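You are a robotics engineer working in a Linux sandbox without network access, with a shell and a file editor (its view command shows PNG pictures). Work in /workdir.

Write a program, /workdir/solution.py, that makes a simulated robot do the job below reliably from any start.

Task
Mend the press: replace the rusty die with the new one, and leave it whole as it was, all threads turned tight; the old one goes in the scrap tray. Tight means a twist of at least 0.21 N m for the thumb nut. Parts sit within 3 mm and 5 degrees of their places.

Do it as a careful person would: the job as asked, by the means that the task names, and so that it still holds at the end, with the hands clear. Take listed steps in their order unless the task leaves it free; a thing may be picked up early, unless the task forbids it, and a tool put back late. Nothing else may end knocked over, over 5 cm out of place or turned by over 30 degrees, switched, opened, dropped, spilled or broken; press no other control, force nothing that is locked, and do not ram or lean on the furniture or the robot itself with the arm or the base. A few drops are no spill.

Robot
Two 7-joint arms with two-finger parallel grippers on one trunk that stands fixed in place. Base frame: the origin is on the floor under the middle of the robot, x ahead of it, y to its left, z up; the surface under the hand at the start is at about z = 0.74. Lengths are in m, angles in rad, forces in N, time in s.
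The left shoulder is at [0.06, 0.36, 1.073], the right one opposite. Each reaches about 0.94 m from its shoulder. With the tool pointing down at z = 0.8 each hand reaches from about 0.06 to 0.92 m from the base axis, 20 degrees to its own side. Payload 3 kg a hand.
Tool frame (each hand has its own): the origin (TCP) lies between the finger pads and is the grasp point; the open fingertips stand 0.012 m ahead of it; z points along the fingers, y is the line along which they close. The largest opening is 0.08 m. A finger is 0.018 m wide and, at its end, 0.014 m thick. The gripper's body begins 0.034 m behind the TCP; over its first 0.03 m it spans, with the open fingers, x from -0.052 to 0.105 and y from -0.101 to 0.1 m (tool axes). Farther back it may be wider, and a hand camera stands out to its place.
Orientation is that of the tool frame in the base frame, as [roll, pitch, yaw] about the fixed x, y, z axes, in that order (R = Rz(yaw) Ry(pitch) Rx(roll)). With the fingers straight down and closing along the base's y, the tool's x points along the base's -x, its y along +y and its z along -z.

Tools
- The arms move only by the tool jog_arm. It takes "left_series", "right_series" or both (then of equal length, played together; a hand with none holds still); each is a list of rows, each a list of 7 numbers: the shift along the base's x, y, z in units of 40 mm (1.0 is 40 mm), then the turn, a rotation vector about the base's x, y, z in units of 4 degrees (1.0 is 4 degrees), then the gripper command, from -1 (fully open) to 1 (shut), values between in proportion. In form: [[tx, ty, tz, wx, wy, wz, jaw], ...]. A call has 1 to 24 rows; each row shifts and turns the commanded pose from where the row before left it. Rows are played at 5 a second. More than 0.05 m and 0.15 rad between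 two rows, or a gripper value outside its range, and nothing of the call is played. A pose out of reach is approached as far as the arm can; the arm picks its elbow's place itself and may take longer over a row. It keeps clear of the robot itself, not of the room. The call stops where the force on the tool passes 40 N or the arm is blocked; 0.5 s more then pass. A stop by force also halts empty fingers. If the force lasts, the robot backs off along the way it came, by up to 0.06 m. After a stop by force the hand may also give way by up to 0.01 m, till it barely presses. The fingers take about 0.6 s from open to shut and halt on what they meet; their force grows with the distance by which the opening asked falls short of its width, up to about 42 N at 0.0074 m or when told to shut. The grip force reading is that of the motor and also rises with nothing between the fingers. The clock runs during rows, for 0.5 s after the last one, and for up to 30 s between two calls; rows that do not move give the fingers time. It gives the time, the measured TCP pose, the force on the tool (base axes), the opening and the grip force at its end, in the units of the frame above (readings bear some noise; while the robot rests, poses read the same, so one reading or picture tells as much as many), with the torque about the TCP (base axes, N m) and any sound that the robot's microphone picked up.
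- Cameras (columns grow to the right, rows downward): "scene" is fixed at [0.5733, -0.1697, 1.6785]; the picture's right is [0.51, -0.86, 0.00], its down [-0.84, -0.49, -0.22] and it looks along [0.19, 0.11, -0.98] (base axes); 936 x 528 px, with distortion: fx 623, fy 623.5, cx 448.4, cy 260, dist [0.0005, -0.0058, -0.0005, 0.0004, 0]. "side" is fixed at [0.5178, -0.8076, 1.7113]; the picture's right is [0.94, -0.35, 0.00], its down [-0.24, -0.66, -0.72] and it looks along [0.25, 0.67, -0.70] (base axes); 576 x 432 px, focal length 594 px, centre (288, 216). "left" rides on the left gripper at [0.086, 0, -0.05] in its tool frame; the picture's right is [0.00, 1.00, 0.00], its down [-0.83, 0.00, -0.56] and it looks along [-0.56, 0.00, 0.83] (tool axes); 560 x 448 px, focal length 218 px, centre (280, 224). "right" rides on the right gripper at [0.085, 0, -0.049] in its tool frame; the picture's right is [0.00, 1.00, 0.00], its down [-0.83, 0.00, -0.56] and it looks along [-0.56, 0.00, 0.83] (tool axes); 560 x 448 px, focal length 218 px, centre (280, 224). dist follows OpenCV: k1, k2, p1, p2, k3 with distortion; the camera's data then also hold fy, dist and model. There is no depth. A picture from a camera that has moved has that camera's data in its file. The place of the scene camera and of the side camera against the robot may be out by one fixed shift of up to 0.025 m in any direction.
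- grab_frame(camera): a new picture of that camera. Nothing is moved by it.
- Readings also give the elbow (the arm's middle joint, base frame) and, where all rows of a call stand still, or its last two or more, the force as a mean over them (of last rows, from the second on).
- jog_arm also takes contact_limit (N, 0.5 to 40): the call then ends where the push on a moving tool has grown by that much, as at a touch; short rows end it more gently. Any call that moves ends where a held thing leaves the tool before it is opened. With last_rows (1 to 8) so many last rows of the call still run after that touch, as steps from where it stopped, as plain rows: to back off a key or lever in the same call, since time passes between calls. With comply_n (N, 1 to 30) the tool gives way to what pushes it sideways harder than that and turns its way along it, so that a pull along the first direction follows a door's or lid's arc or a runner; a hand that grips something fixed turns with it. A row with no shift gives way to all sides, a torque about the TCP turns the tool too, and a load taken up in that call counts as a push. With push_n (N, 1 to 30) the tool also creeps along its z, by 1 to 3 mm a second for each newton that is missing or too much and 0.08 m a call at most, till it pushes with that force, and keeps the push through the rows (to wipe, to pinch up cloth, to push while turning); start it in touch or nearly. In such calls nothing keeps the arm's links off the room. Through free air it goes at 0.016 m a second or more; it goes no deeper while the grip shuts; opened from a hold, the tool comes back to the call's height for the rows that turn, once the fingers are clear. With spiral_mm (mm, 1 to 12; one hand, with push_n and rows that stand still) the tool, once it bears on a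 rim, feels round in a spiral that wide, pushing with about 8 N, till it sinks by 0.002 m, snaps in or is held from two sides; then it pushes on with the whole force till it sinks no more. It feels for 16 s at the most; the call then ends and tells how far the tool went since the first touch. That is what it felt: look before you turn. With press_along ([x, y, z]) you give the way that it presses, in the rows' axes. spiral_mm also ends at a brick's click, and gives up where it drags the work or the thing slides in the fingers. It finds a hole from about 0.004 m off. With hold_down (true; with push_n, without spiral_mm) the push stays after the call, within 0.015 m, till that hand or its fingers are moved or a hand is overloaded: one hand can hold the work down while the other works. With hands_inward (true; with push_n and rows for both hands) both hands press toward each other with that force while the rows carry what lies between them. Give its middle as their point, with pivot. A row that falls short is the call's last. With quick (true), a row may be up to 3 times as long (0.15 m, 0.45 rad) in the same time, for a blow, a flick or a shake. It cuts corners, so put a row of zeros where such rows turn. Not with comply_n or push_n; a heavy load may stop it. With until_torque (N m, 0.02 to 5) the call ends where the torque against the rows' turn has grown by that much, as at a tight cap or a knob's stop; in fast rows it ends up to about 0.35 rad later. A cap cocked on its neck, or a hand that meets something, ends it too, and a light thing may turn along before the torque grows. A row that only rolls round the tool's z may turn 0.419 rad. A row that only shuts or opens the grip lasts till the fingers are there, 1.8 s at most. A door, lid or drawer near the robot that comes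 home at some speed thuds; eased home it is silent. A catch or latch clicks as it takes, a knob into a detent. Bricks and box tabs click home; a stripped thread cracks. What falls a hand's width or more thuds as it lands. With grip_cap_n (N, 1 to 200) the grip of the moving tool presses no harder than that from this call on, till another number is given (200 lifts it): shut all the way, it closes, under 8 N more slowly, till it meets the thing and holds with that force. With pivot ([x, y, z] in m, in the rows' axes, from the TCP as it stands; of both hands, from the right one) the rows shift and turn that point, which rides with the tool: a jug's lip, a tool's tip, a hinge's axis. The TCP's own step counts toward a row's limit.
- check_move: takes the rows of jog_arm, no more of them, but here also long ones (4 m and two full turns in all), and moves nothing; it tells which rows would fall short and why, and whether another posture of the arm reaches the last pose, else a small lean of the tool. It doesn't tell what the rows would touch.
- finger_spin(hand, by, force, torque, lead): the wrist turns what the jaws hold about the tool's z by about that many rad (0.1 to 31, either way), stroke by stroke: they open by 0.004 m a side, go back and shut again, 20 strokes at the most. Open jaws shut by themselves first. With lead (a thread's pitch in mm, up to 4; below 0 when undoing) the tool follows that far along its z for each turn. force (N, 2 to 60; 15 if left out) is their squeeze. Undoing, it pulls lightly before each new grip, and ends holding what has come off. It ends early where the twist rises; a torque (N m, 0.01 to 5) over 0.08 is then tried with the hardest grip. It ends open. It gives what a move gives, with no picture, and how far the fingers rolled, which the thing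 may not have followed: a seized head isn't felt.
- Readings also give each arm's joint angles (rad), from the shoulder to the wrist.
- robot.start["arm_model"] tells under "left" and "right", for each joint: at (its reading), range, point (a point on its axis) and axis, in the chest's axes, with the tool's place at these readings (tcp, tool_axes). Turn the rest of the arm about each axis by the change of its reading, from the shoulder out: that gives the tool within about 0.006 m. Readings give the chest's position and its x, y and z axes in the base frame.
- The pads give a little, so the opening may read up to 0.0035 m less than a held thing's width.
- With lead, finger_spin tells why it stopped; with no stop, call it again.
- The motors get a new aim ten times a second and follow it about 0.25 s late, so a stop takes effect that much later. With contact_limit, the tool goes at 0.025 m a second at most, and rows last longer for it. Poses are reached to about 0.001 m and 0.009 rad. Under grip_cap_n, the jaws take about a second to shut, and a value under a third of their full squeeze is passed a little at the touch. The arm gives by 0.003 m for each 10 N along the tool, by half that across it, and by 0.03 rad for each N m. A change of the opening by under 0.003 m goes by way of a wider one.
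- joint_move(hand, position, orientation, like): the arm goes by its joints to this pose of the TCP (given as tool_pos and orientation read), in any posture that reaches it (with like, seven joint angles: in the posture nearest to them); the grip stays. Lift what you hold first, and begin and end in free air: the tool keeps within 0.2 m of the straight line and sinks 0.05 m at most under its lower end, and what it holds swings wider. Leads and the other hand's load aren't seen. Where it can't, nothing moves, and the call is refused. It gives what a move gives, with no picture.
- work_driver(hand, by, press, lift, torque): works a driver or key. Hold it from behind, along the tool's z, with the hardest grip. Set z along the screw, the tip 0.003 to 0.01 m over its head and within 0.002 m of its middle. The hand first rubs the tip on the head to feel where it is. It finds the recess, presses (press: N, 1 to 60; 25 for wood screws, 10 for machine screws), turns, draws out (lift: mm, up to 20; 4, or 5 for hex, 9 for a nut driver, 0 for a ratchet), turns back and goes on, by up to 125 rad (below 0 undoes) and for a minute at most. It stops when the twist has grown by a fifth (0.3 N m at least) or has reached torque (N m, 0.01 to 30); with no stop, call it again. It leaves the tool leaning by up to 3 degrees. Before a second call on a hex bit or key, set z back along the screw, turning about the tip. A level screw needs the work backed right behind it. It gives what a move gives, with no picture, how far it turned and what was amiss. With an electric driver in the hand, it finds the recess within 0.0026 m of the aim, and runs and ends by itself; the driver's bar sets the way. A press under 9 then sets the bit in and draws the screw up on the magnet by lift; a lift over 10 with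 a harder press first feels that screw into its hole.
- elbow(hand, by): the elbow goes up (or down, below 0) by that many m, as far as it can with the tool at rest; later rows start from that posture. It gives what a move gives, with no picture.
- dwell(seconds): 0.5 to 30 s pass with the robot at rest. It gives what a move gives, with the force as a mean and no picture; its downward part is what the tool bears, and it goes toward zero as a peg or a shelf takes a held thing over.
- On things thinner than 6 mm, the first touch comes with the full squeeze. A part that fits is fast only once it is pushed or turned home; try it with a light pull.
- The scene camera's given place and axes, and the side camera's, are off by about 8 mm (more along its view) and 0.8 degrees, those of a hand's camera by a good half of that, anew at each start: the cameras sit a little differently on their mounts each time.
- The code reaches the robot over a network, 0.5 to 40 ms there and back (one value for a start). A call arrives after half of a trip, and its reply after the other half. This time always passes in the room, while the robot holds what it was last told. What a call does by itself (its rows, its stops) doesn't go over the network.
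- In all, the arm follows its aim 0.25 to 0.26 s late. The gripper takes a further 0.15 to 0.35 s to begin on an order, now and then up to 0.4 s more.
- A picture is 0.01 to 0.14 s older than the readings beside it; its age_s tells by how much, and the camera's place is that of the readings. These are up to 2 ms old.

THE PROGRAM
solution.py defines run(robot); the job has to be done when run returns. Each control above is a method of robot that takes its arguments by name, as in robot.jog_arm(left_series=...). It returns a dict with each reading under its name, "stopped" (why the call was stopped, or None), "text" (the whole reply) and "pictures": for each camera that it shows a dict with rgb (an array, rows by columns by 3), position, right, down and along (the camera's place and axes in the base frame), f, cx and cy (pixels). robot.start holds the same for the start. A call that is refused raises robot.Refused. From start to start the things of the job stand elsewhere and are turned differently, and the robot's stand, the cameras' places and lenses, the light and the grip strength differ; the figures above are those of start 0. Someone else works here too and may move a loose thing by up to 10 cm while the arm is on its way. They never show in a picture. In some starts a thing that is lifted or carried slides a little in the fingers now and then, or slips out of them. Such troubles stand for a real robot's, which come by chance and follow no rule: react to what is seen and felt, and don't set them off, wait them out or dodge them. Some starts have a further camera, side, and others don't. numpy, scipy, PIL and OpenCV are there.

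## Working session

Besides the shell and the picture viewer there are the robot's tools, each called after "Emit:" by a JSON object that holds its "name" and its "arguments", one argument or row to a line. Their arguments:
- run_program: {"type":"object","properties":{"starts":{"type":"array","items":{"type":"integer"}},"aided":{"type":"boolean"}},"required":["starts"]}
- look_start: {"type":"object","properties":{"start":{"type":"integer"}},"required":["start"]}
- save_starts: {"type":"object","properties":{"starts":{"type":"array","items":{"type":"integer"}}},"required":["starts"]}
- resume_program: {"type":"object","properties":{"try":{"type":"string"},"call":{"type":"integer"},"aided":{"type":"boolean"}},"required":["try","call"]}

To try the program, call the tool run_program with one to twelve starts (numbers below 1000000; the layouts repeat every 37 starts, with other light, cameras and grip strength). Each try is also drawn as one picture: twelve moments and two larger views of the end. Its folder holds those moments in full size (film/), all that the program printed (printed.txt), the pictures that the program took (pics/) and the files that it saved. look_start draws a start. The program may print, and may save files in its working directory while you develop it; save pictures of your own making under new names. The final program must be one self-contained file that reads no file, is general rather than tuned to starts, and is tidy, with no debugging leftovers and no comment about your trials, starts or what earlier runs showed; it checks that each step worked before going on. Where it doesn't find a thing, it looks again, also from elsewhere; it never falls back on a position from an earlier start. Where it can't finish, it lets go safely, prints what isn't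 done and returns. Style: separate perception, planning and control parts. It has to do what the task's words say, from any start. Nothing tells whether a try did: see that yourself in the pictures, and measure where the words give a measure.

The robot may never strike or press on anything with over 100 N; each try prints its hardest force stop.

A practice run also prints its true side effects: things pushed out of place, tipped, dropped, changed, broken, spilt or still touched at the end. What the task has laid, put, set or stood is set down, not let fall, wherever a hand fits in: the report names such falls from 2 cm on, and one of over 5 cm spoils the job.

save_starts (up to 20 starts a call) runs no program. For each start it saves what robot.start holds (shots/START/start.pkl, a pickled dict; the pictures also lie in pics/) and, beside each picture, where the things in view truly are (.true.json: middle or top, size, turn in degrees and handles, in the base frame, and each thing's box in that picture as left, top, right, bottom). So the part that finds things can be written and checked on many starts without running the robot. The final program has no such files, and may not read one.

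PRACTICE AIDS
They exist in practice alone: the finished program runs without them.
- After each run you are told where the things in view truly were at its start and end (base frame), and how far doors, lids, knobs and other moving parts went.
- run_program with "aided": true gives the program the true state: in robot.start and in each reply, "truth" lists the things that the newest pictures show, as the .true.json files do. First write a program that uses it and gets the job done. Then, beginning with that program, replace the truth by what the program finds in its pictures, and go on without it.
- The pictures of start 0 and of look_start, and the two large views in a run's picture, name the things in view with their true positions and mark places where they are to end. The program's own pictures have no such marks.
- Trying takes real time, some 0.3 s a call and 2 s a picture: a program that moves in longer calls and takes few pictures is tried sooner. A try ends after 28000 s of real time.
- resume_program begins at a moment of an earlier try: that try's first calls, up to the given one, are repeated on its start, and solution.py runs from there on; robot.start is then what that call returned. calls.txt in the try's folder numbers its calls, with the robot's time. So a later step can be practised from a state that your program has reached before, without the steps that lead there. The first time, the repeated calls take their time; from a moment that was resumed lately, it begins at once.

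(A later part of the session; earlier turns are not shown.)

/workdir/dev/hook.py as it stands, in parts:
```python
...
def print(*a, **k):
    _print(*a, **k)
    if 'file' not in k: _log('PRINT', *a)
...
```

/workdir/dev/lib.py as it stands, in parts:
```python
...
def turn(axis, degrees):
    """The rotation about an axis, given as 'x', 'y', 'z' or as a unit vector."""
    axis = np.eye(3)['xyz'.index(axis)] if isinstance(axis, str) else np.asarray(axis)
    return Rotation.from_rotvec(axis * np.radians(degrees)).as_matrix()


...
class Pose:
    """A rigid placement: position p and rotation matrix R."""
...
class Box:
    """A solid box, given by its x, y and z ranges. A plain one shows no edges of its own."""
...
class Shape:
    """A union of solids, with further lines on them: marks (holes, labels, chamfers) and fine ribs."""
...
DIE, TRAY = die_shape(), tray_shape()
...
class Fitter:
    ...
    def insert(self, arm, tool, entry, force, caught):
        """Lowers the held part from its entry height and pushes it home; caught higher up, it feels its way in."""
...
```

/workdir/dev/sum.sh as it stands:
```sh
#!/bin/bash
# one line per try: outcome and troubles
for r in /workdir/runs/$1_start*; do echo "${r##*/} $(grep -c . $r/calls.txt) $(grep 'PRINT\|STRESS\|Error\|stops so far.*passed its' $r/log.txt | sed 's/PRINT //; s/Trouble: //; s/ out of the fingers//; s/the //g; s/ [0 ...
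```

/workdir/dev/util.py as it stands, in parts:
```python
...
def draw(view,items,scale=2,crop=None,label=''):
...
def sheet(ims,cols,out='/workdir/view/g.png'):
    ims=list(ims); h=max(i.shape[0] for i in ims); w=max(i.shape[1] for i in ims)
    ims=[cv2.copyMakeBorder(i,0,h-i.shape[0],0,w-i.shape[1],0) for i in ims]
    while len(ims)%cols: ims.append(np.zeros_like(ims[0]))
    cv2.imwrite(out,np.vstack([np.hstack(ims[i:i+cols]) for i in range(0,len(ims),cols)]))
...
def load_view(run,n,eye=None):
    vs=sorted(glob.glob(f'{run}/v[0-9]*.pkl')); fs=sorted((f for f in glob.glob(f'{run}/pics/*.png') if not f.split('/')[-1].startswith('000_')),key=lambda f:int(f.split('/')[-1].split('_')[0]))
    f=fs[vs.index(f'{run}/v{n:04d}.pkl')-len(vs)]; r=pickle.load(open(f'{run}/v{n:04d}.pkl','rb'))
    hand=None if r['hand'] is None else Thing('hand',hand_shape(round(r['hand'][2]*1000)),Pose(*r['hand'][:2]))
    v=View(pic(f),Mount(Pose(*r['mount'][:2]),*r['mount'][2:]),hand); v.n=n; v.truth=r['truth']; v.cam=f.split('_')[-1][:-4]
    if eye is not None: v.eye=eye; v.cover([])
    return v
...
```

Emit:
{"name": "run_program", "arguments": {
  "starts": [17,30,32,33,34,36,37,42,59,60,63,65],
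  "aided": true
}}

```text
start 17: the program ran to its end; ended at 879 s after 454 calls; force stops 0; side effects: none; picture: runs/026_start17/film.png
truly, at the start (base frame, m): new die middle [0.685, 0.025, 0.753], turned 45.0 degrees; punch bridge middle [0.768, -0.015, 0.807], turned -90.0 degrees; thumb nut middle [0.768, 0.043, 0.815], turned -90.0 degrees; thumb nut middle [0.768, -0.073, 0.815], turned -90.0 degrees; rusty die middle [0.768, -0.015, 0.765], turned -90.0 degrees; former scrap top [0.828, 0.255, 0.744], turned -90.0 degrees; kitting block middle [0.818, -0.265, 0.749], turned -90.0 degrees; scrap tray middle [0.828, 0.255, 0.756], turned -90.0 degrees
truly, at the end (base frame, m): new die middle [0.768, -0.016, 0.765], turned 90.0 degrees; punch bridge middle [0.768, -0.016, 0.807], turned -90.0 degrees; thumb nut middle [0.768, 0.043, 0.815], turned -67.0 degrees; thumb nut middle [0.768, -0.073, 0.815], turned -36.0 degrees; rusty die middle [0.826, 0.255, 0.757], turned -90.0 degrees; former scrap top [0.828, 0.255, 0.744], turned -90.0 degrees
Trouble: the left thumb nut slipped out of the fingers.
Trouble: the bridge slipped out of the fingers.
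Trouble: the rusty die slipped out of the fingers.
Trouble: the bridge slipped out of the fingers.
Trouble: the right thumb nut is not where it was.
Done: the new die is in, both nuts are tight, and the rusty die is in the scrap tray.

start 30: the program ran to its end; ended at 625 s after 341 calls; force stops 0; side effects: none; picture: runs/026_start30/film.png
truly, at the start (base frame, m): new die middle [0.687, -0.126, 0.753], turned -118.0 degrees; punch bridge middle [0.768, -0.015, 0.807], turned -90.0 degrees; thumb nut middle [0.768, 0.043, 0.815], turned -90.0 degrees; thumb nut middle [0.768, -0.073, 0.815], turned -90.0 degrees; rusty die middle [0.768, -0.015, 0.765], turned -90.0 degrees; former scrap top [0.828, 0.255, 0.744], turned -90.0 degrees; kitting block middle [0.818, -0.265, 0.749], turned -90.0 degrees
truly, at the end (base frame, m): new die middle [0.768, -0.016, 0.765], turned -90.0 degrees; punch bridge middle [0.768, -0.016, 0.807], turned -90.0 degrees; thumb nut middle [0.768, 0.043, 0.815], turned -13.0 degrees; thumb nut middle [0.768, -0.073, 0.815], turned -105.0 degrees; rusty die middle [0.827, 0.255, 0.757], turned -90.0 degrees; former scrap top [0.828, 0.255, 0.744], turned -90.0 degrees
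Done: the new die is in, both nuts are tight, and the rusty die is in the scrap tray.

start 32: the program ran to its end; ended at 758 s after 405 calls; force stops 0; side effects: none; picture: runs/026_start32/film.png
truly, at the start (base frame, m): new die middle [0.703, -0.173, 0.753], turned -151.0 degrees; punch bridge middle [0.768, -0.015, 0.807], turned -90.0 degrees; thumb nut middle [0.768, 0.043, 0.815], turned -90.0 degrees; thumb nut middle [0.768, -0.073, 0.815], turned -90.0 degrees; rusty die middle [0.768, -0.015, 0.765], turned -90.0 degrees; former scrap top [0.828, 0.255, 0.744], turned -90.0 degrees; scrap tray middle [0.828, 0.255, 0.756], turned -90.0 degrees
truly, at the end (base frame, m): new die middle [0.768, -0.015, 0.765], turned -90.0 degrees; punch bridge middle [0.768, -0.015, 0.807], turned -90.0 degrees; thumb nut middle [0.768, 0.043, 0.815], turned -38.0 degrees; thumb nut middle [0.768, -0.073, 0.815], turned -31.0 degrees; rusty die middle [0.826, 0.255, 0.757], turned -90.0 degrees; former scrap top [0.828, 0.255, 0.744], turned -90.0 degrees
Trouble: the bridge slipped out of the fingers.
Trouble: the new die slipped out of the fingers.
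Trouble: the left thumb nut slipped out of the fingers.
Done: the new die is in, both nuts are tight, and the rusty die is in the scrap tray.

start 33: the program ran to its end; ended at 785 s after 435 calls; force stops 0; side effects: none; picture: runs/026_start33/film.png
truly, at the start (base frame, m): new die middle [0.861, -0.182, 0.753], turned 24.0 degrees; punch bridge middle [0.768, -0.065, 0.807], turned -90.0 degrees; thumb nut middle [0.768, -0.007, 0.815], turned -90.0 degrees; thumb nut middle [0.768, -0.123, 0.815], turned -90.0 degrees; rusty die middle [0.768, -0.065, 0.765], turned -90.0 degrees; former scrap top [0.828, 0.205, 0.744], turned -90.0 degrees; scrap tray middle [0.828, 0.205, 0.756], turned -90.0 degrees; kitting block middle [0.818, -0.315, 0.749], turned -90.0 degrees
truly, at the end (base frame, m): new die middle [0.768, -0.065, 0.765], turned 90.0 degrees; punch bridge middle [0.768, -0.065, 0.807], turned -90.0 degrees; thumb nut middle [0.768, -0.007, 0.815], turned -74.0 degrees; thumb nut middle [0.768, -0.123, 0.815], turned -86.0 degrees; rusty die middle [0.827, 0.205, 0.757], turned -90.0 degrees; former scrap top [0.828, 0.205, 0.744], turned -90.0 degrees; kitting block middle [0.818, -0.315, 0.749], turned -90.0 degrees
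Trouble: the new die slipped out of the fingers.
Trouble: the left thumb nut slipped out of the fingers.
Trouble: the left thumb nut is not where it was.
Done: the new die is in, both nuts are tight, and the rusty die is in the scrap tray.

start 34: the program ran to its end; ended at 755 s after 384 calls; force stops 0; side effects: none; picture: runs/026_start34/film.png
truly, at the start (base frame, m): new die middle [0.822, -0.147, 0.753], turned 159.0 degrees; punch bridge middle [0.768, -0.015, 0.807], turned -90.0 degrees; thumb nut middle [0.768, 0.043, 0.815], turned -90.0 degrees; thumb nut middle [0.768, -0.073, 0.815], turned -90.0 degrees; rusty die middle [0.768, -0.015, 0.765], turned -90.0 degrees; former scrap top [0.828, 0.255, 0.744], turned -90.0 degrees; kitting block middle [0.818, -0.265, 0.749], turned -90.0 degrees
truly, at the end (base frame, m): new die middle [0.768, -0.015, 0.765], turned -90.0 degrees; punch bridge middle [0.768, -0.015, 0.807], turned -90.0 degrees; thumb nut middle [0.905, 0.04, 0.747], turned -116.0 degrees; thumb nut middle [0.768, -0.073, 0.815], turned -166.0 degrees; rusty die middle [0.818, 0.253, 0.757], turned 103.0 degrees; former scrap top [0.828, 0.255, 0.744], turned -90.0 degrees
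Trouble: the left thumb nut slipped out of the fingers.
Trouble: the bridge slipped out of the fingers.
Trouble: the rusty die slipped out of the fingers.
Trouble: the rusty die slipped out of the fingers.
Trouble: the left thumb nut lay where no hand could take it.
Trouble: the left thumb nut lay where no hand could take it.
Trouble: the left thumb nut lay where no hand could take it.
Trouble: the left thumb nut lay where no hand could take it.
Trouble: the left thumb nut lay where no hand could take it.
Trouble: the left thumb nut lay where no hand could take it.
Trouble: the left thumb nut lay where no hand could take it.
Trouble: the left thumb nut lay where no hand could take it.
Trouble: the left thumb nut lay where no hand could take it.
Trouble: the left thumb nut lay where no hand could take it.
Trouble: the left thumb nut lay where no hand could take it.
Trouble: the left thumb nut lay where no hand could take it.
Stopped, because the same stage went wrong again and again. Not done: screw the left thumb nut on tight.

start 36: the program ran to its end; ended at 2570 s after 1271 calls; force stops 0; side effects: none; picture: runs/026_start36/film.png
truly, at the start (base frame, m): new die middle [0.809, -0.07, 0.753], turned 4.0 degrees; punch bridge middle [0.768, 0.085, 0.807], turned -90.0 degrees; thumb nut middle [0.768, 0.143, 0.815], turned -90.0 degrees; thumb nut middle [0.768, 0.027, 0.815], turned -90.0 degrees; rusty die middle [0.768, 0.085, 0.765], turned -90.0 degrees; former scrap top [0.828, 0.355, 0.744], turned -90.0 degrees; kitting block middle [0.818, -0.165, 0.749], turned -90.0 degrees; scrap tray middle [0.828, 0.355, 0.756], turned -90.0 degrees
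truly, at the end (base frame, m): new die middle [0.768, 0.085, 0.765], turned -90.0 degrees; punch bridge middle [0.768, 0.084, 0.807], turned -90.0 degrees; thumb nut middle [0.768, 0.143, 0.815], turned -86.0 degrees; thumb nut middle [0.768, 0.027, 0.815], turned 14.0 degrees; rusty die middle [0.827, 0.354, 0.757], turned -90.0 degrees; former scrap top [0.828, 0.355, 0.744], turned -90.0 degrees; scrap tray middle [0.828, 0.355, 0.756], turned -90.0 degrees
Trouble: the right thumb nut slipped out of the fingers.
Trouble: the bridge slipped out of the fingers.
Trouble: the new die slipped out of the fingers.
Trouble: the right thumb nut slipped out of the fingers.
Trouble: the right thumb nut does not come to stand upright.
Trouble: the right thumb nut does not come to stand upright.
Trouble: the right thumb nut slipped out of the fingers.
Trouble: the right thumb nut slipped out of the fingers.
Trouble: the right thumb nut does not come to stand upright.
Trouble: the right thumb nut does not come to stand upright.
Trouble: the right thumb nut slipped out of the fingers.
Trouble: the right thumb nut does not come to stand upright.
Trouble: the right thumb nut slipped out of the fingers.
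Trouble: the right thumb nut slipped out of the fingers.
Done: the new die is in, both nuts are tight, and the rusty die is in the scrap tray.

start 37: the program ran to its end; ended at 769 s after 408 calls; force stops 0; side effects: none; picture: runs/026_start37/film.png
truly, at the start (base frame, m): new die middle [0.838, -0.216, 0.758], turned -125.0 degrees; punch bridge middle [0.768, -0.115, 0.807], turned -90.0 degrees; thumb nut middle [0.768, -0.057, 0.815], turned -90.0 degrees; thumb nut middle [0.768, -0.173, 0.815], turned -90.0 degrees; rusty die middle [0.768, -0.115, 0.765], turned -90.0 degrees; former scrap top [0.828, 0.155, 0.744], turned -90.0 degrees; kitting block middle [0.818, -0.365, 0.749], turned -90.0 degrees
truly, at the end (base frame, m): new die middle [0.768, -0.115, 0.765], turned -90.0 degrees; punch bridge middle [0.768, -0.115, 0.807], turned -90.0 degrees; thumb nut middle [0.768, -0.057, 0.815], turned -103.0 degrees; thumb nut middle [0.768, -0.173, 0.815], turned -30.0 degrees; rusty die middle [0.826, 0.155, 0.757], turned 38.0 degrees; former scrap top [0.828, 0.155, 0.744], turned -90.0 degrees; kitting block middle [0.818, -0.365, 0.749], turned -90.0 degrees
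Trouble: the left thumb nut slipped out of the fingers.
Trouble: the bridge slipped out of the fingers.
Trouble: the rusty die slipped out of the fingers.
Done: the new die is in, both nuts are tight, and the rusty die is in the scrap tray.

start 42: the program ran to its end; ended at 2105 s after 1311 calls; force stops 1, the hardest at 40 N; side effects: none; picture: runs/026_start42/film.png
truly, at the start (base frame, m): new die middle [0.862, 0.002, 0.753], turned 91.0 degrees; punch bridge middle [0.768, -0.065, 0.807], turned -90.0 degrees; thumb nut middle [0.768, -0.007, 0.815], turned -90.0 degrees; thumb nut middle [0.768, -0.123, 0.815], turned -90.0 degrees; rusty die middle [0.768, -0.065, 0.765], turned -90.0 degrees; former scrap top [0.828, 0.205, 0.744], turned -90.0 degrees; scrap tray middle [0.828, 0.205, 0.756], turned -90.0 degrees; kitting block middle [0.818, -0.315, 0.749], turned -90.0 degrees
truly, at the end (base frame, m): new die middle [0.768, -0.065, 0.765], turned 90.0 degrees; punch bridge middle [0.768, -0.066, 0.807], turned -90.0 degrees; thumb nut middle [0.712, 0.06, 0.747], turned 175.0 degrees; thumb nut middle [0.686, -0.223, 0.747], turned -129.0 degrees; rusty die middle [0.828, 0.205, 0.757], turned -90.0 degrees; former scrap top [0.828, 0.205, 0.744], turned -90.0 degrees; kitting block middle [0.818, -0.315, 0.749], turned -90.0 degrees
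Trouble: the right thumb nut slipped out of the fingers.
Trouble: the left thumb nut slipped out of the fingers.
Trouble: the new die slipped out of the fingers.
Trouble: the right thumb nut does not come to stand upright.
Trouble: the right thumb nut does not come to stand upright.
Trouble: the right thumb nut does not come to stand upright.
Trouble: the right thumb nut does not come to stand upright.
Trouble: the right thumb nut does not come to stand upright.
Trouble: the right thumb nut does not come to stand upright.
Trouble: the right thumb nut does not come to stand upright.
Trouble: the right thumb nut does not come to stand upright.
Trouble: the right thumb nut does not come to stand upright.
Trouble: the right thumb nut does not come to stand upright.
Trouble: the right thumb nut does not come to stand upright.
Trouble: the right thumb nut does not come to stand upright.
Stopped, because the same stage went wrong again and again. Not done: screw the right thumb nut on tight; screw the left thumb nut on tight.

start 59: the program ran to its end; ended at 1208 s after 593 calls; force stops 11, the hardest at 49 N; side effects: none; picture: runs/026_start59/film.png
truly, at the start (base frame, m): new die middle [0.9, -0.315, 0.753], turned -160.0 degrees; punch bridge middle [0.768, -0.015, 0.807], turned -90.0 degrees; thumb nut middle [0.768, 0.043, 0.815], turned -90.0 degrees; thumb nut middle [0.768, -0.073, 0.815], turned -90.0 degrees; rusty die middle [0.768, -0.015, 0.765], turned -90.0 degrees; former scrap top [0.828, 0.255, 0.744], turned -90.0 degrees; scrap tray middle [0.828, 0.255, 0.756], turned -90.0 degrees; kitting block middle [0.818, -0.265, 0.749], turned -90.0 degrees
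truly, at the end (base frame, m): new die middle [0.82, -0.38, 0.753], turned 90.0 degrees; punch bridge middle [0.709, -0.32, 0.773], turned -90.0 degrees; thumb nut middle [0.707, 0.15, 0.747], turned -13.0 degrees; thumb nut middle [0.718, -0.179, 0.747], turned -38.0 degrees; rusty die middle [0.77, -0.015, 0.769], turned -90.0 degrees; former scrap top [0.828, 0.255, 0.744], turned -90.0 degrees
Trouble: the bridge slipped out of the fingers.
Trouble: the rusty die slipped out of the fingers.
Trouble: the right arm was stopped on its way.
Trouble: the new die slipped out of the fingers.
Trouble: the right arm was stopped on its way.
Trouble: the right arm was stopped on its way.
Trouble: the new die slipped out of the fingers.
Trouble: the right arm was stopped on its way.
Trouble: the right arm was stopped on its way.
Trouble: the right arm was stopped on its way.
Trouble: the right arm was stopped on its way.
Trouble: the right arm was stopped on its way.
Trouble: the right arm was stopped on its way.
Trouble: the right arm was stopped on its way.
Trouble: the right arm was stopped on its way.
Stopped, because the same stage went wrong again and again. Not done: fit the new die; put the bridge back; screw the right thumb nut on tight; screw the left thumb nut on tight.

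start 60: the program ran to its end; ended at 879 s after 477 calls; force stops 0; side effects: none; picture: runs/026_start60/film.png
truly, at the start (base frame, m): new die middle [0.753, -0.173, 0.753], turned -145.0 degrees; punch bridge middle [0.768, -0.015, 0.807], turned -90.0 degrees; thumb nut middle [0.768, 0.043, 0.815], turned -90.0 degrees; thumb nut middle [0.768, -0.073, 0.815], turned -90.0 degrees; rusty die middle [0.768, -0.015, 0.765], turned -90.0 degrees; former scrap top [0.828, 0.255, 0.744], turned -90.0 degrees; scrap tray middle [0.828, 0.255, 0.756], turned -90.0 degrees
truly, at the end (base frame, m): punch bridge middle [0.768, -0.015, 0.807], turned -90.0 degrees; thumb nut middle [0.768, 0.043, 0.815], turned -35.0 degrees; thumb nut middle [0.768, -0.073, 0.815], turned -31.0 degrees; rusty die middle [0.828, 0.254, 0.757], turned -90.0 degrees; former scrap top [0.828, 0.255, 0.744], turned -90.0 degrees
Trouble: the left thumb nut does not come off.
Trouble: the new die slipped out of the fingers.
Done: the new die is in, both nuts are tight, and the rusty die is in the scrap tray.

start 63: the program ran to its end; ended at 988 s after 479 calls; force stops 0; side effects: none; picture: runs/026_start63/film.png
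truly, at the start (base frame, m): new die middle [0.675, 0.032, 0.753], turned -33.0 degrees; punch bridge middle [0.768, -0.015, 0.807], turned -90.0 degrees; thumb nut middle [0.768, 0.043, 0.815], turned -90.0 degrees; thumb nut middle [0.768, -0.073, 0.815], turned -90.0 degrees; rusty die middle [0.768, -0.015, 0.765], turned -90.0 degrees; former scrap top [0.828, 0.255, 0.744], turned -90.0 degrees; kitting block middle [0.818, -0.265, 0.749], turned -90.0 degrees; scrap tray middle [0.828, 0.255, 0.756], turned -90.0 degrees
truly, at the end (base frame, m): new die middle [0.768, -0.015, 0.765], turned -90.0 degrees; punch bridge middle [0.768, -0.015, 0.807], turned -90.0 degrees; thumb nut middle [0.768, -0.073, 0.815], turned -35.0 degrees; thumb nut middle [0.635, -0.623, 0.752], turned 89.0 degrees; rusty die middle [0.827, 0.255, 0.757], turned -130.0 degrees; former scrap top [0.828, 0.255, 0.744], turned -90.0 degrees
Trouble: the bridge slipped out of the fingers.
Trouble: the rusty die slipped out of the fingers.
Trouble: the right thumb nut slipped out of the fingers.
Trouble: the right thumb nut slipped out of the fingers.
Trouble: the left thumb nut is not where it was.
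Stopped, because the left thumb nut is not to be seen. Not done: screw the left thumb nut on tight.

start 65: the program ran to its end; ended at 787 s after 447 calls; force stops 0; side effects: none; picture: runs/026_start65/film.png
truly, at the start (base frame, m): new die middle [0.878, -0.184, 0.753], turned 57.0 degrees; punch bridge middle [0.768, -0.015, 0.807], turned -90.0 degrees; thumb nut middle [0.768, 0.043, 0.815], turned -90.0 degrees; thumb nut middle [0.768, -0.073, 0.815], turned -90.0 degrees; rusty die middle [0.768, -0.015, 0.765], turned -90.0 degrees; former scrap top [0.828, 0.255, 0.744], turned -90.0 degrees; scrap tray middle [0.828, 0.255, 0.756], turned -90.0 degrees; kitting block middle [0.818, -0.265, 0.749], turned -90.0 degrees
truly, at the end (base frame, m): new die middle [0.768, -0.015, 0.765], turned 90.0 degrees; punch bridge middle [0.768, -0.015, 0.807], turned -90.0 degrees; thumb nut middle [0.768, 0.043, 0.815], turned -31.0 degrees; thumb nut middle [0.768, -0.073, 0.815], turned -47.0 degrees; rusty die middle [0.828, 0.254, 0.757], turned -90.0 degrees; former scrap top [0.828, 0.255, 0.744], turned -90.0 degrees
Trouble: the rusty die slipped out of the fingers.
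Trouble: the new die slipped out of the fingers.
Trouble: the right thumb nut is not where it was.
Trouble: the right thumb nut slipped out of the fingers.
Done: the new die is in, both nuts are tight, and the rusty die is in the scrap tray.
```

```bash
cd /workdir; dev/sum.sh 026
```

```text
026_start17 454 [131] left thumb nut slipped. [163] STRESS drop bridge [164] bridge slipped. [181] STRESS drop rusty die [182] rusty die slipped. [253] bridge slipped. [287] right thumb nut is not where it was. [453] DONE 
026_start30 341 [340] DONE 
026_start32 405 [138] STRESS drop bridge [139] bridge slipped. [203] STRESS drop new die [204] new die slipped. [325] STRESS drop left thumb nut [326] left thumb nut slipped. [404] DONE 
026_start33 435 [197] STRESS drop new die [198] new die slipped. [315] STRESS drop left thumb nut [316] left thumb nut slipped. [326] left thumb nut is not where it was. [434] DONE 
026_start34 384 [130] STRESS drop left thumb nut [131] left thumb nut slipped. [151] STRESS drop bridge [152] bridge slipped. [176] rusty die slipped. [197] STRESS drop rusty die [198] rusty die slipped. [326] left thumb nut lay where no hand could take it. [332] left thumb nut lay where no hand could take it. [337] left thumb nut lay where no hand could take it. [342] left thumb nut lay where no hand could take it. [347] left thumb nut lay where no hand could take it. [352] left thumb nut lay where no hand could take it. [357] left thumb nut lay where no hand could take it. [362] left thumb nut lay where no hand could take it. [367] left thumb nut lay where no hand could take it. [372] left thumb nut lay w
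026_start36 1271 [72] right thumb nut slipped. [165] STRESS drop bridge [166] bridge slipped. [227] new die slipped. [257] STRESS drop right thumb nut [258] right thumb nut slipped. [364] right thumb nut does not come to stand upright. [475] right thumb nut does not come to stand upright. [541] right thumb nut slipped. [604] right thumb nut slipped. [718] right thumb nut does not come to stand upright. [831] right thumb nut does not come to stand upright. [867] right thumb nut slipped. [978] right thumb nut does not come to stand upright. [1084] right thumb nut slipped. [1105] right thumb nut slipped. [1270] DONE 
026_start37 408 [126] STRESS drop left thumb nut [127] left thumb nut slipped. [141] STRESS drop bridge [142] bridge slipped. [168] STRESS drop rusty die [169] rusty die slipped. [407] DONE 
026_start42 1311 [77] STRESS drop right thumb nut [78] right thumb nut slipped. [144] STRESS drop left thumb nut [145] left thumb nut slipped. [221] STRESS drop new die [222] new die slipped. [350] right thumb nut does not come to stand upright. [443] right thumb nut does not come to stand upright. [529] right thumb nut does not come to stand upright. [614] right thumb nut does not come to stand upright. [699] right thumb nut does not come to stand upright. [788] right thumb nut does not come to stand upright. [877] right thumb nut does not come to stand upright. [965] right thumb nut does not come to stand upright. [1049] right thumb nut does not come to stand upright. [1137] right thumb nut does not come t
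026_start59 593 [145] STRESS drop bridge [146] bridge slipped. [169] STRESS drop rusty die [170] rusty die slipped. [345] FORCE [346] right arm was stopped on its way. [360] STRESS drop new die [361] new die slipped. [396] FORCE [397] right arm was stopped on its way. [414] FORCE [415] right arm was stopped on its way. [418] new die slipped. [443] FORCE [444] right arm was stopped on its way. [463] FORCE [464] right arm was stopped on its way. [482] FORCE [483] right arm was stopped on its way. [501] FORCE [502] right arm was stopped on its way. [520] FORCE [521] right arm was stopped on its way. [540] FORCE [541] right arm was stopped on its way. [561] FORCE [562] right arm was stopped on its way. [583] FO
026_start60 477 [164] left thumb nut does not come off. [265] STRESS drop new die [266] new die slipped. [476] DONE 
026_start63 479 [133] STRESS drop bridge [134] bridge slipped. [152] rusty die slipped. [248] STRESS drop right thumb nut [249] right thumb nut slipped. [283] right thumb nut slipped. [382] left thumb nut is not where it was. [478] Stopped, because left thumb nut is not to be seen.  
026_start65 447 [166] STRESS drop rusty die [167] rusty die slipped. [212] STRESS drop new die [213] new die slipped. [268] right thumb nut is not where it was. [286] right thumb nut slipped. [446] DONE 
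```

```bash
cd /workdir; cat dev/lg.sh | head -5; dev/lg.sh 026_start59 160 348 2>/dev/null | cut -c1-230 | head -70
```

```text
#!/bin/bash
# lg.sh RUN [from] [to] : compact log
grep -v 'find_level' /workdir/runs/$1/log.txt | awk -F'[][ ]' -v a=${2:-0} -v b=${3:-99999} '$2>=a && $2<=b' | sed -e 's/ yaw 0.0 (true tilt 0)//; s/(true tilt/(tt/; s/the commanded pose.*//; s/ thumb nut/ nut/g; s/  */ /g; s/\[ /[/g' | cut -c1-${W:-190}
[160 339s] find_held bridge 0.61 d [0. -0.8 -0.1] ang 0.0 [0.7085 -0.3189 0.8024] yaw 0.1 tilt 0.1 ERR [-0.5 0.1 0.4] yaw 0.1 (tt 0) (1.5s)
[164 344s] ===== scrap [] real 408
[169 352s] placing None 
[169 352s] placing None 
[169 352s] placing rusty die [0.6781 -0.0246 0.7662] att [0. -0. 90.] tilt 0 
[169 352s] STRESS drop rusty die
[170 356s] PRINT Trouble: the rusty die slipped out of the fingers.
[176 362s] recognise rusty die [174, 176] 0.32/0.29 [0.76 -0.0172 0.775 ] yaw -177.0 tilt 0.0 ERR [-7. -2.2 5. ] yaw 3.0 (tt 30) (21.0s)
[182 377s] recognise rusty die [178, 180, 182] 0.29/0.26 [0.769 -0.0158 0.774 ] yaw 0.0 tilt 0.0 ERR [2. -0.8 4. ] yaw 0.0 (tt 30) (17.1s)
[192 397s] recognise rusty die [184, 186, 188, 190, 192] 0.32/0.26 [0.7691 -0.015 0.7647] yaw 0.0 tilt 0.0 ERR [2.1 -0. -5.3] yaw 0.0 (tt 30) (38.2s)
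[202 430s] recognise rusty die [196, 199, 201] 0.44/0.43 [0.7639 -0.0143 0.775 ] yaw 2.6 tilt 0.0 ERR [-3.1 0.7 5. ] yaw 2.6 (tt 30) ; 0.33/0.34 [0.7955 0.1805 0.7591] yaw -91.2 tilt 96.5 ER
[206 452s] recognise rusty die [204, 206] 0.32/0.31 [0.7625 -0.0129 0.7774] yaw -1.4 tilt 1.5 ERR [-4.5 2.1 7.4] yaw -1.4 (tt 30) (9.7s)
[212 466s] recognise rusty die [208, 210, 212] 0.30/0.23 [0.7696 -0.0154 0.7648] yaw 0.0 tilt 0.0 ERR [2.6 -0.4 -5.2] yaw 0.0 (tt 30) (19.1s)
[223 491s] recognise rusty die [214, 216, 218, 220, 223] 0.31/0.26 [0.7723 -0.0144 0.7751] yaw 0.8 tilt 3.9 ERR [5.3 0.6 5.1] yaw 0.8 (tt 30) (15.1s)
[228 512s] recognise rusty die [226, 228] 0.38/0.33 [0.7957 0.1883 0.7625] yaw 90.7 tilt 69.6 ERR [28.7 203.3 -7.5] yaw -89.3 (tt 30) (7.7s)
[234 527s] recognise rusty die [230, 232, 234] 0.21/0.00 [0.7684 -0.0175 0.7738] yaw 0.0 tilt 0.0 ERR [1.4 -2.5 3.8] yaw 0.0 (tt 30) (8.3s)
[242 545s] recognise rusty die [236, 239, 241] 0.47/0.47 [0.763 -0.0139 0.7745] yaw -1.4 tilt 90.0 ERR [-4. 1.1 4.5] yaw -1.4 (tt 30) ; 0.37/0.36 [0.7911 0.1794 0.757 ] yaw 76.7 tilt 90.0 ER
[246 569s] recognise rusty die [244, 246] 0.33/0.32 [0.7632 -0.013 0.7768] yaw -3.9 tilt 89.8 ERR [-3.8 2. 6.8] yaw -3.9 (tt 30) (5.5s)
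[252 582s] recognise rusty die [248, 250, 252] 0.30/0.22 [0.7696 -0.0153 0.7648] yaw 0.0 tilt 0.0 ERR [2.6 -0.3 -5.2] yaw 0.0 (tt 30) (8.5s)
[263 608s] recognise rusty die [254, 256, 258, 260, 263] 0.31/0.27 [0.7723 -0.0145 0.7751] yaw 1.4 tilt 4.0 ERR [5.3 0.5 5.1] yaw 1.4 (tt 30) (15.5s)
[268 630s] recognise rusty die [266, 268] 0.04/0.00 [0.7679 -0.045 0.7668] yaw 0.0 tilt 0.0 ERR [0.9 -30. -3.2] yaw 0.0 (tt 30) (8.8s)
[276 648s] recognise rusty die [270, 273, 275] 0.50/0.45 [0.7744 -0.0145 0.775 ] yaw -1.2 tilt 0.0 ERR [7.4 0.5 5. ] yaw -1.2 (tt 30) ; 0.31/0.30 [0.7917 0.3375 0.7665] yaw -87.5 tilt 26.0 E
[280 672s] recognise rusty die [278, 280] 0.31/0.31 [0.7752 -0.0248 0.7745] yaw -0.5 tilt 90.0 ERR [8.2 -9.8 4.5] yaw -0.5 (tt 30) (9.5s)
[286 688s] recognise rusty die [282, 284, 286] 0.29/0.26 [0.7691 -0.0154 0.7644] yaw 0.0 tilt 0.0 ERR [2.1 -0.4 -5.6] yaw 0.0 (tt 30) (8.8s)
[296 710s] recognise rusty die [288, 290, 292, 294, 296] 0.33/0.26 [0.772 -0.0143 0.775 ] yaw 2.2 tilt 0.0 ERR [5. 0.7 5. ] yaw 2.2 (tt 30) (10.8s)
[302 732s] recognise rusty die [300, 302] 0.28/0.23 [0.7984 0.3309 0.7626] yaw -84.8 tilt 22.0 ERR [31.4 345.9 -7.4] yaw -84.8 (tt 30) (6.1s)
[308 746s] recognise rusty die [304, 306, 308] 0.28/0.26 [0.7823 0.3113 0.7617] yaw -177.0 tilt 104.9 ERR [15.3 326.3 -8.3] yaw 3.0 (tt 30) (8.0s)
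[318 765s] recognise rusty die [310, 312, 314, 316, 318] 0.37/0.31 [0.7885 0.3121 0.7575] yaw -143.2 tilt 180.0 ERR [21.5 327.1 -12.5] yaw 36.8 (tt 30) (14.4s)
[318 765s] ===== put_back ['new die'] real 888
[323 785s] recognise new die [321, 323] 0.63/0.39 [0.8999 -0.3154 0.7535] yaw -69.7 tilt 0.0 ERR [-0.1 -0.4 0.5] yaw 0.3 (tt 0) (7.8s)
[323 785s] best_any_grasp new die right w 0.026 att [7. -19. 20.] room 0.0202 spare 0.013 
[325 792s] confirm new die 0.58 gap 0.1 mm 0.1 deg [0.8999 -0.3155 0.7535] yaw -69.7 tilt 0.0 ERR [-0.1 -0.5 0.5] yaw 0.3 (tt 0)
[329 798s] placing new die [0.8163 -0.3831 0.7654] att [17. -10. 60.] tilt 0 
[331 801s] find_held new die 0.50 d [0.1 -0.4 1.3] ang 0.0 [0.8194 -0.3802 0.7828] yaw -29.9 tilt 0.3 ERR [0.4 -0.2 0.8] yaw 0.1 (tt 1) 
[337 808s] confirm new die 0.61 gap 0.5 mm 0.3 deg [0.8184 -0.3794 0.7535] yaw -29.0 tilt 0.0 ERR [-0.6 -0.4 0.5]
[343 818s] find_held new die 0.59 d [0. -0.6 -0.1] ang 0.0 [0.7697 -0.0153 0.8365] yaw -0.1 tilt 0.3 ERR [-0.3 -0.3 0.5] yaw -0.1 (tt 1) 
[345 820s] NOTE jog_arm {} stops so far: 1, the hardest at 48 N | stopped in row 2 (right hand): the force on the tool passed its limit at 48 N (the readings are from after the stop); 
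[346 822s] PRINT Trouble: the right arm was stopped on its way.
[347 824s] placing new die [0.8175 -0.3838 0.766 ] att [0. -0. 90.] tilt 0 
```

```bash
cd /workdir; cat dev/t10.py | head -30; python3 - <<'EOF'
import sys; sys.path.insert(0,'/workdir/dev')
from util import *
run='/workdir/runs/026_start59'
ims=[]
for n in (174,176,178,180,182,186,190,192):
    v=load_view(run,n); ims.append(draw(v,[(Shape([Box((0,0.0001),(0,0.0001),(0,0.0001))]),Pose([0.767,-0.015,0.77]))],3,400,str(n)))
for n in (310,312,314,316):
    v=load_view(run,n); ims.append(draw(v,[(DIE,Pose([0.7885,0.3121,0.7575],turn('z',-143.2)@turn('y',180)))],2,400,str(n)))
sheet(ims,4)
print([t for t in v.truth if 'rusty' in t['name']])
EOF
```

```text
# t10.py RUN x y z n1 n2 ... : crops round a place
from util import *
run='/workdir/runs/'+sys.argv[1]; p=np.array(sys.argv[2:5],float); ims=[]
for n in sys.argv[5:]:
    v=load_view(run,int(n)); c,d=v.project(p); h=int(np.clip(0.05*v.focal[0]/d,20,120))
    im=cv2.copyMakeBorder(np.clip(v.rgb[...,::-1],0,255).astype(np.uint8),200,200,200,200,0); c=np.clip(c.astype(int),-50,v.size+50)+200
    im=cv2.resize(im[c[1]-h:c[1]+h,c[0]-h:c[0]+h],(300,300),interpolation=cv2.INTER_CUBIC); cv2.putText(im,n+' '+v.cam,(4,16),0,0.5,(0,255,255),2); ims.append(im)
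sheet(ims,5)
[{'name': 'rusty die', 'centre': [0.767, -0.015, 0.77], 'size': [0.04, 0.026, 0.027], 'yaw': -90.0, 'tilt': 30, 'foot_top_z': [0.751, 0.788]}]
```

View /workdir/view/g.png

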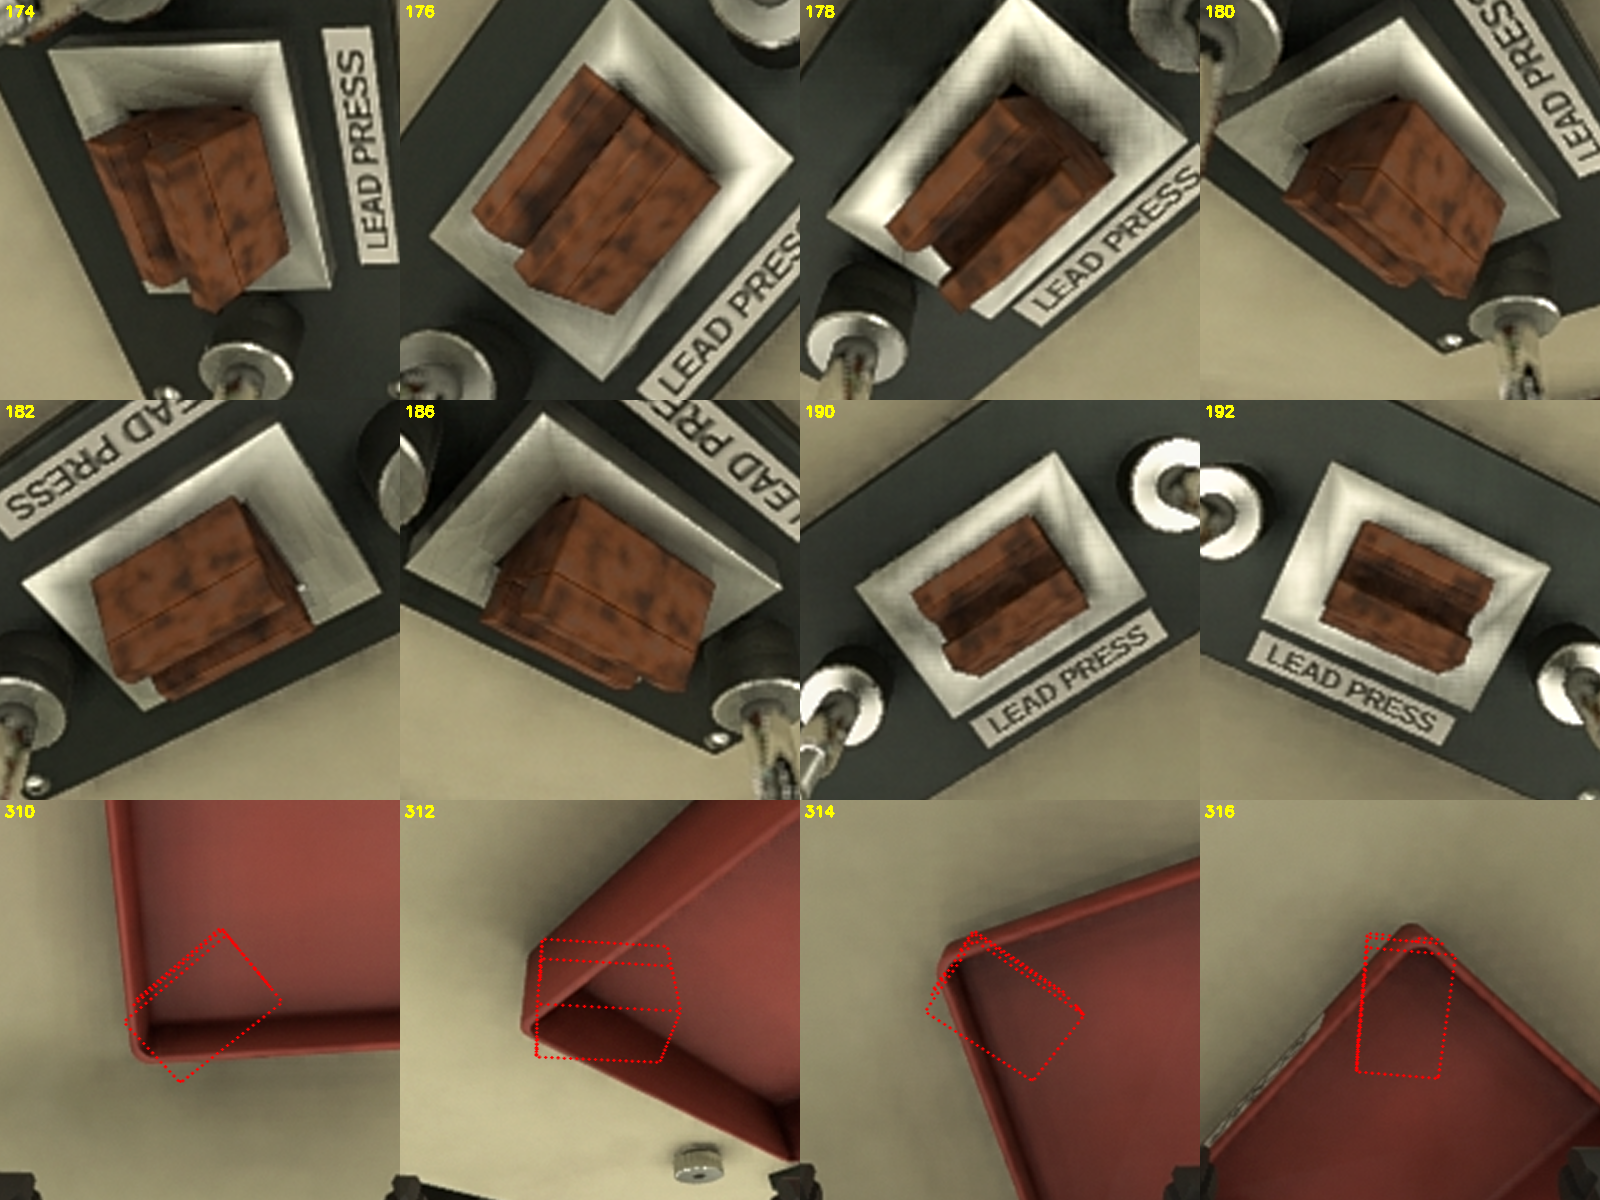

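```bash
cd /workdir; dev/lg.sh 026_start42 70 90; dev/lg.sh 026_start42 255 400; echo; dev/lg.sh 026_start36 255 345
```

```text
[77 171s] placing right nut [0.7077 -0.24 0.7558] att [0. -0. 184.] tilt 0 
[77 171s] STRESS drop right nut
[78 175s] PRINT Trouble: the right nut slipped out of the fingers.
[84 182s] recognise right nut [82, 84] 0.64/0.33 [0.7498 -0.2728 0.7473] yaw -135.5 tilt 180.0 ERR [-0.2 -0.8 0.3] yaw 0.0 (tt 180) (3.6s)
[90 192s] recognise right nut [86, 88, 90] 0.63/0.35 [0.7495 -0.2724 0.7473] yaw -141.5 tilt 180.0 ERR [-0.5 -0.4 0.3] yaw 0.0 (tt 180) (3.9s)
[90 192s] ===== take_off ['left nut'] real 276
[263 498s] find_held bridge 0.56 d [0. -0.3 -0.1] ang 0.0 [0.7698 -0.0634 0.8677] yaw 0.1 tilt 0.4 ERR [-0.2 0.6 0.7] yaw 0.1 (tt 0) 
[270 508s] confirm bridge 0.72 gap 0.5 mm 0.0 deg [0.7676 -0.0658 0.8073] yaw 0.0 tilt 0.0 ERR [-0.4 0.2 0.3]
[270 508s] ===== fasten ['right nut'] real 554
[270 508s] best_any_grasp right nut right w 0.030 att [2. -15. 7.] room 0.0195 spare 0.142 (1.6s)
[272 512s] confirm right nut 0.61 gap 0.2 mm 0.0 deg [0.7497 -0.2723 0.7473] yaw -0.0 tilt 180.0 ERR [-0.3 -0.3 0.3] yaw 0.0 (tt 180)
[277 519s] placing right nut [0.7198 -0.2771 0.7622] att [48. 15. -73.] tilt 115 
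[279 523s] find_held right nut 0.55 d [-0. -0.6 -1.4] ang 0.0 [0.7181 -0.271 0.7873] yaw -103.1 tilt 115.3 ERR [0.1 0. 1.3] yaw 0.0 (tt 115) 
[287 532s] recognise right nut [285, 287] 0.57/0.36 [0.716 -0.2539 0.7473] yaw -141.8 tilt 180.0 ERR [-1. 0.1 0.3] yaw 0.0 (tt 180) (3.2s)
[287 532s] best_any_grasp right nut right w 0.030 att [6. -14. 22.] room 0.0280 spare 0.171 (1.6s)
[289 538s] confirm right nut 0.58 gap 0.2 mm 0.0 deg [0.7162 -0.2541 0.7473] yaw -0.0 tilt 180.0 ERR [-0.8 -0.1 0.3] yaw 0.0 (tt 180)
[293 544s] placing right nut [0.7112 -0.2657 0.7626] att [42. 27. -58.] tilt 115 
[295 548s] find_held right nut 0.57 d [-0.5 -0.6 -1. ] ang 0.0 [0.7081 -0.26 0.7867] yaw -72.5 tilt 114.9 ERR [0.1 -0. 0.7] yaw 0.0 (tt 115) 
[303 557s] recognise right nut [301, 303] 0.57/0.37 [0.7058 -0.2469 0.7473] yaw -130.3 tilt 180.0 ERR [-0.2 0.1 0.3] yaw 0.0 (tt 180) (5.0s)
[303 557s] best_any_grasp right nut right w 0.030 att [6. -14. 22.] room 0.0280 spare 0.179 (2.3s)
[305 564s] confirm right nut 0.56 gap 0.2 mm 0.0 deg [0.7057 -0.2466 0.7473] yaw -0.0 tilt 180.0 ERR [-0.3 0.4 0.3] yaw 0.0 (tt 180)
[311 571s] placing right nut [0.7113 -0.2559 0.7619] att [43. 26. -58.] tilt 115 
[313 575s] find_held right nut 0.57 d [-1. -0.7 -0.8] ang 0.0 [0.7063 -0.2515 0.7864] yaw -73.6 tilt 114.8 ERR [-0.7 -0.5 0.4] yaw 0.0 (tt 115) 
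[321 584s] recognise right nut [319, 321] 0.57/0.34 [0.6935 -0.2308 0.7473] yaw -163.2 tilt 180.0 ERR [-0.5 0.2 0.3] yaw 0.0 (tt 180) (4.1s)
[321 584s] best_any_grasp right nut right w 0.030 att [6. -14. 22.] room 0.0280 spare 0.188 (1.2s)
[323 590s] confirm right nut 0.59 gap 0.4 mm 0.0 deg [0.6938 -0.231 0.7473] yaw -0.0 tilt 180.0 ERR [-0.2 -0. 0.3] yaw 0.0 (tt 180)
[327 596s] placing right nut [0.7013 -0.2359 0.7619] att [43. 26. -58.] tilt 115 
[329 600s] find_held right nut 0.56 d [-0.6 -0.8 -1.1] ang 0.0 [0.6979 -0.2296 0.7877] yaw -72.9 tilt 114.6 ERR [-0.1 -0.6 0.7] yaw 0.0 (tt 115) 
[337 608s] recognise right nut [335, 337] 0.58/0.38 [0.6894 -0.2192 0.7473] yaw -144.4 tilt 180.0 ERR [-0.6 -0.2 0.3] yaw 0.0 (tt 180) (5.7s)
[337 608s] best_any_grasp right nut right w 0.030 att [6. -14. 22.] room 0.0280 spare 0.190 (4.0s)
[339 616s] confirm right nut 0.60 gap 0.2 mm 0.0 deg [0.6894 -0.2194 0.7473] yaw -0.0 tilt 180.0 ERR [-0.6 -0.4 0.3] yaw 0.0 (tt 180)
[344 622s] placing right nut [0.7014 -0.236 0.7614] att [42. 26. -58.] tilt 115 
[346 626s] find_held right nut 0.58 d [-1.1 -0.3 -1. ] ang 0.0 [0.6982 -0.2313 0.7869] yaw -73.1 tilt 115.4 ERR [0.2 -0.3 0.9] yaw 0.0 (tt 115) 
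[350 631s] PRINT Trouble: the right nut does not come to stand upright.
[355 636s] recognise right nut [353, 355] 0.57/0.35 [0.6894 -0.2229 0.7473] yaw -124.7 tilt 180.0 ERR [-0.6 0.1 0.3] yaw 0.0 (tt 180) (3.4s)
[355 636s] best_any_grasp right nut right w 0.030 att [6. -14. 22.] room 0.0280 spare 0.191 (1.2s)
[357 643s] confirm right nut 0.59 gap 0.4 mm 0.0 deg [0.6897 -0.2231 0.7473] yaw -0.0 tilt 180.0 ERR [-0.3 -0.1 0.3] yaw 0.0 (tt 180)
[364 650s] placing right nut [0.701 -0.2354 0.7622] att [42. 27. -58.] tilt 115 
[366 654s] find_held right nut 0.59 d [-0.6 -0.3 -1. ] ang 0.0 [0.6979 -0.2307 0.7871] yaw -73.0 tilt 115.3 ERR [-0.1 -0.7 0.1] yaw 0.0 (tt 115) 
[374 663s] recognise right nut [372, 374] 0.56/0.36 [0.6876 -0.2197 0.7473] yaw -143.9 tilt 180.0 ERR [-0.4 -0.7 0.3] yaw 0.0 (tt 180) (5.0s)
[374 663s] best_any_grasp right nut right w 0.030 att [6. -14. 22.] room 0.0280 spare 0.192 (3.1s)
[376 670s] confirm right nut 0.60 gap 0.2 mm 0.0 deg [0.6874 -0.2196 0.7473] yaw -0.0 tilt 180.0 ERR [-0.6 -0.6 0.3] yaw 0.0 (tt 180)
[383 678s] placing right nut [0.7013 -0.2358 0.7625] att [42. 27. -58.] tilt 115 
[385 682s] find_held right nut 0.58 d [-0.4 -0.7 -1.2] ang 0.0 [0.6972 -0.2318 0.7886] yaw -72.7 tilt 115.1 ERR [0.2 -0.8 1.6] yaw 0.0 (tt 115) 
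[393 691s] recognise right nut [391, 393] 0.59/0.35 [0.6898 -0.2212 0.7473] yaw -144.7 tilt 180.0 ERR [-0.2 -0.2 0.3] yaw 0.0 (tt 180) (3.3s)
[393 691s] best_any_grasp right nut right w 0.030 att [6. -14. 22.] room 0.0280 spare 0.190 (1.3s)
[395 698s] confirm right nut 0.57 gap 0.1 mm 0.0 deg [0.6898 -0.2212 0.7473] yaw -0.0 tilt 180.0 ERR [-0.2 -0.2 0.3] yaw 0.0 (tt 180)

[257 504s] STRESS drop right nut
[258 508s] PRINT Trouble: the right nut slipped out of the fingers.
[265 523s] recognise right nut [263, 265] 0.70/0.42 [0.7361 -0.0559 0.7471] yaw -142.3 tilt 180.0 ERR [0.1 0.1 0.1] yaw 0.0 (tt 180) (4.3s)
[265 523s] best_any_grasp right nut right w 0.030 att [14. -6. 67.] room 0.0207 spare 0.085 (4.3s)
[267 531s] confirm right nut 0.62 gap 0.7 mm 0.0 deg [0.7358 -0.0553 0.7471] yaw -0.1 tilt 180.0 ERR [-0.2 0.7 0.1] yaw 0.0 (tt 180)
[274 539s] placing right nut [0.6924 -0.0763 0.7625] att [-27. -42. 147.] tilt 115 
[276 543s] find_held right nut 0.57 d [0. -1.1 0.7] ang 0.0 [0.6988 -0.0782 0.7878] yaw 176.3 tilt 115.0 ERR [-1.2 0.8 -2.2] yaw 0.0 (tt 115) 
[284 552s] recognise right nut [282, 284] 0.68/0.37 [0.713 -0.0891 0.7471] yaw -155.1 tilt 180.0 ERR [0. -0.1 0.1] yaw 0.0 (tt 180) (6.6s)
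[284 552s] best_any_grasp right nut left w 0.030 att [6. -14. 22.] room 0.0280 spare 0.026 (3.6s)
[287 565s] confirm right nut 0.60 gap 0.2 mm 0.0 deg [0.713 -0.0889 0.7471] yaw -0.1 tilt 180.0 ERR [-0. 0.1 0.1] yaw 0.0 (tt 180)
[291 571s] placing right nut [0.692 -0.078 0.7617] att [-16. -48. -198.] tilt 115 
[294 578s] find_held right nut 0.51 d [-0.2 1.6 -1.9] ang 0.0 [0.6963 -0.0785 0.7876] yaw 146.9 tilt 114.7 ERR [0.3 -0.5 2.6] yaw 0.0 (tt 115) 
[294 578s] placing right nut [0.694 -0.0771 0.7607] att [-15. -48. -198.] tilt 115 
[305 598s] recognise right nut [303, 305] 0.59/0.38 [0.71 -0.0831 0.7471] yaw -151.9 tilt 180.0 ERR [-0. -0.1 0.1] yaw 0.0 (tt 180) (5.8s)
[305 598s] best_any_grasp right nut left w 0.030 att [6. -14. 22.] room 0.0280 spare 0.032 (1.4s)
[308 611s] confirm right nut 0.57 gap 0.5 mm 0.0 deg [0.7099 -0.0836 0.7471] yaw -0.1 tilt 180.0 ERR [-0.1 -0.6 0.1] yaw 0.0 (tt 180)
[313 618s] placing right nut [0.6922 -0.0781 0.7623] att [-15. -48. -198.] tilt 115 
[316 625s] find_held right nut 0.53 d [-3. 1.6 -0.7] ang 0.0 [0.6946 -0.0817 0.7842] yaw 147.1 tilt 115.7 ERR [-0.4 -0.7 -0.8] yaw 0.0 (tt 116) 
[316 625s] placing right nut [0.695 -0.0774 0.7642] att [-15. -48. -198.] tilt 115 
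[327 645s] recognise right nut [325, 327] 0.61/0.39 [0.7166 -0.0796 0.7471] yaw -146.2 tilt 180.0 ERR [-0.4 0.4 0.1] yaw 0.0 (tt 180) (3.9s)
[327 645s] best_any_grasp right nut left w 0.030 att [6. -14. 22.] room 0.0280 spare 0.029 (1.3s)
[330 658s] confirm right nut 0.60 gap 0.2 mm 0.0 deg [0.7167 -0.0794 0.7471] yaw -0.1 tilt 180.0 ERR [-0.3 0.6 0.1] yaw 0.0 (tt 180)
[334 664s] placing right nut [0.6922 -0.0781 0.7619] att [-15. -48. -198.] tilt 115 
[337 671s] find_held right nut 0.55 d [-1.9 1.1 -0.6] ang 0.0 [0.6964 -0.0799 0.787 ] yaw 147.1 tilt 115.2 ERR [0.4 0.1 -0. ] yaw 0.0 (tt 115) 
[337 671s] placing right nut [0.6941 -0.0776 0.7629] att [-15. -48. -197.] tilt 115 
```

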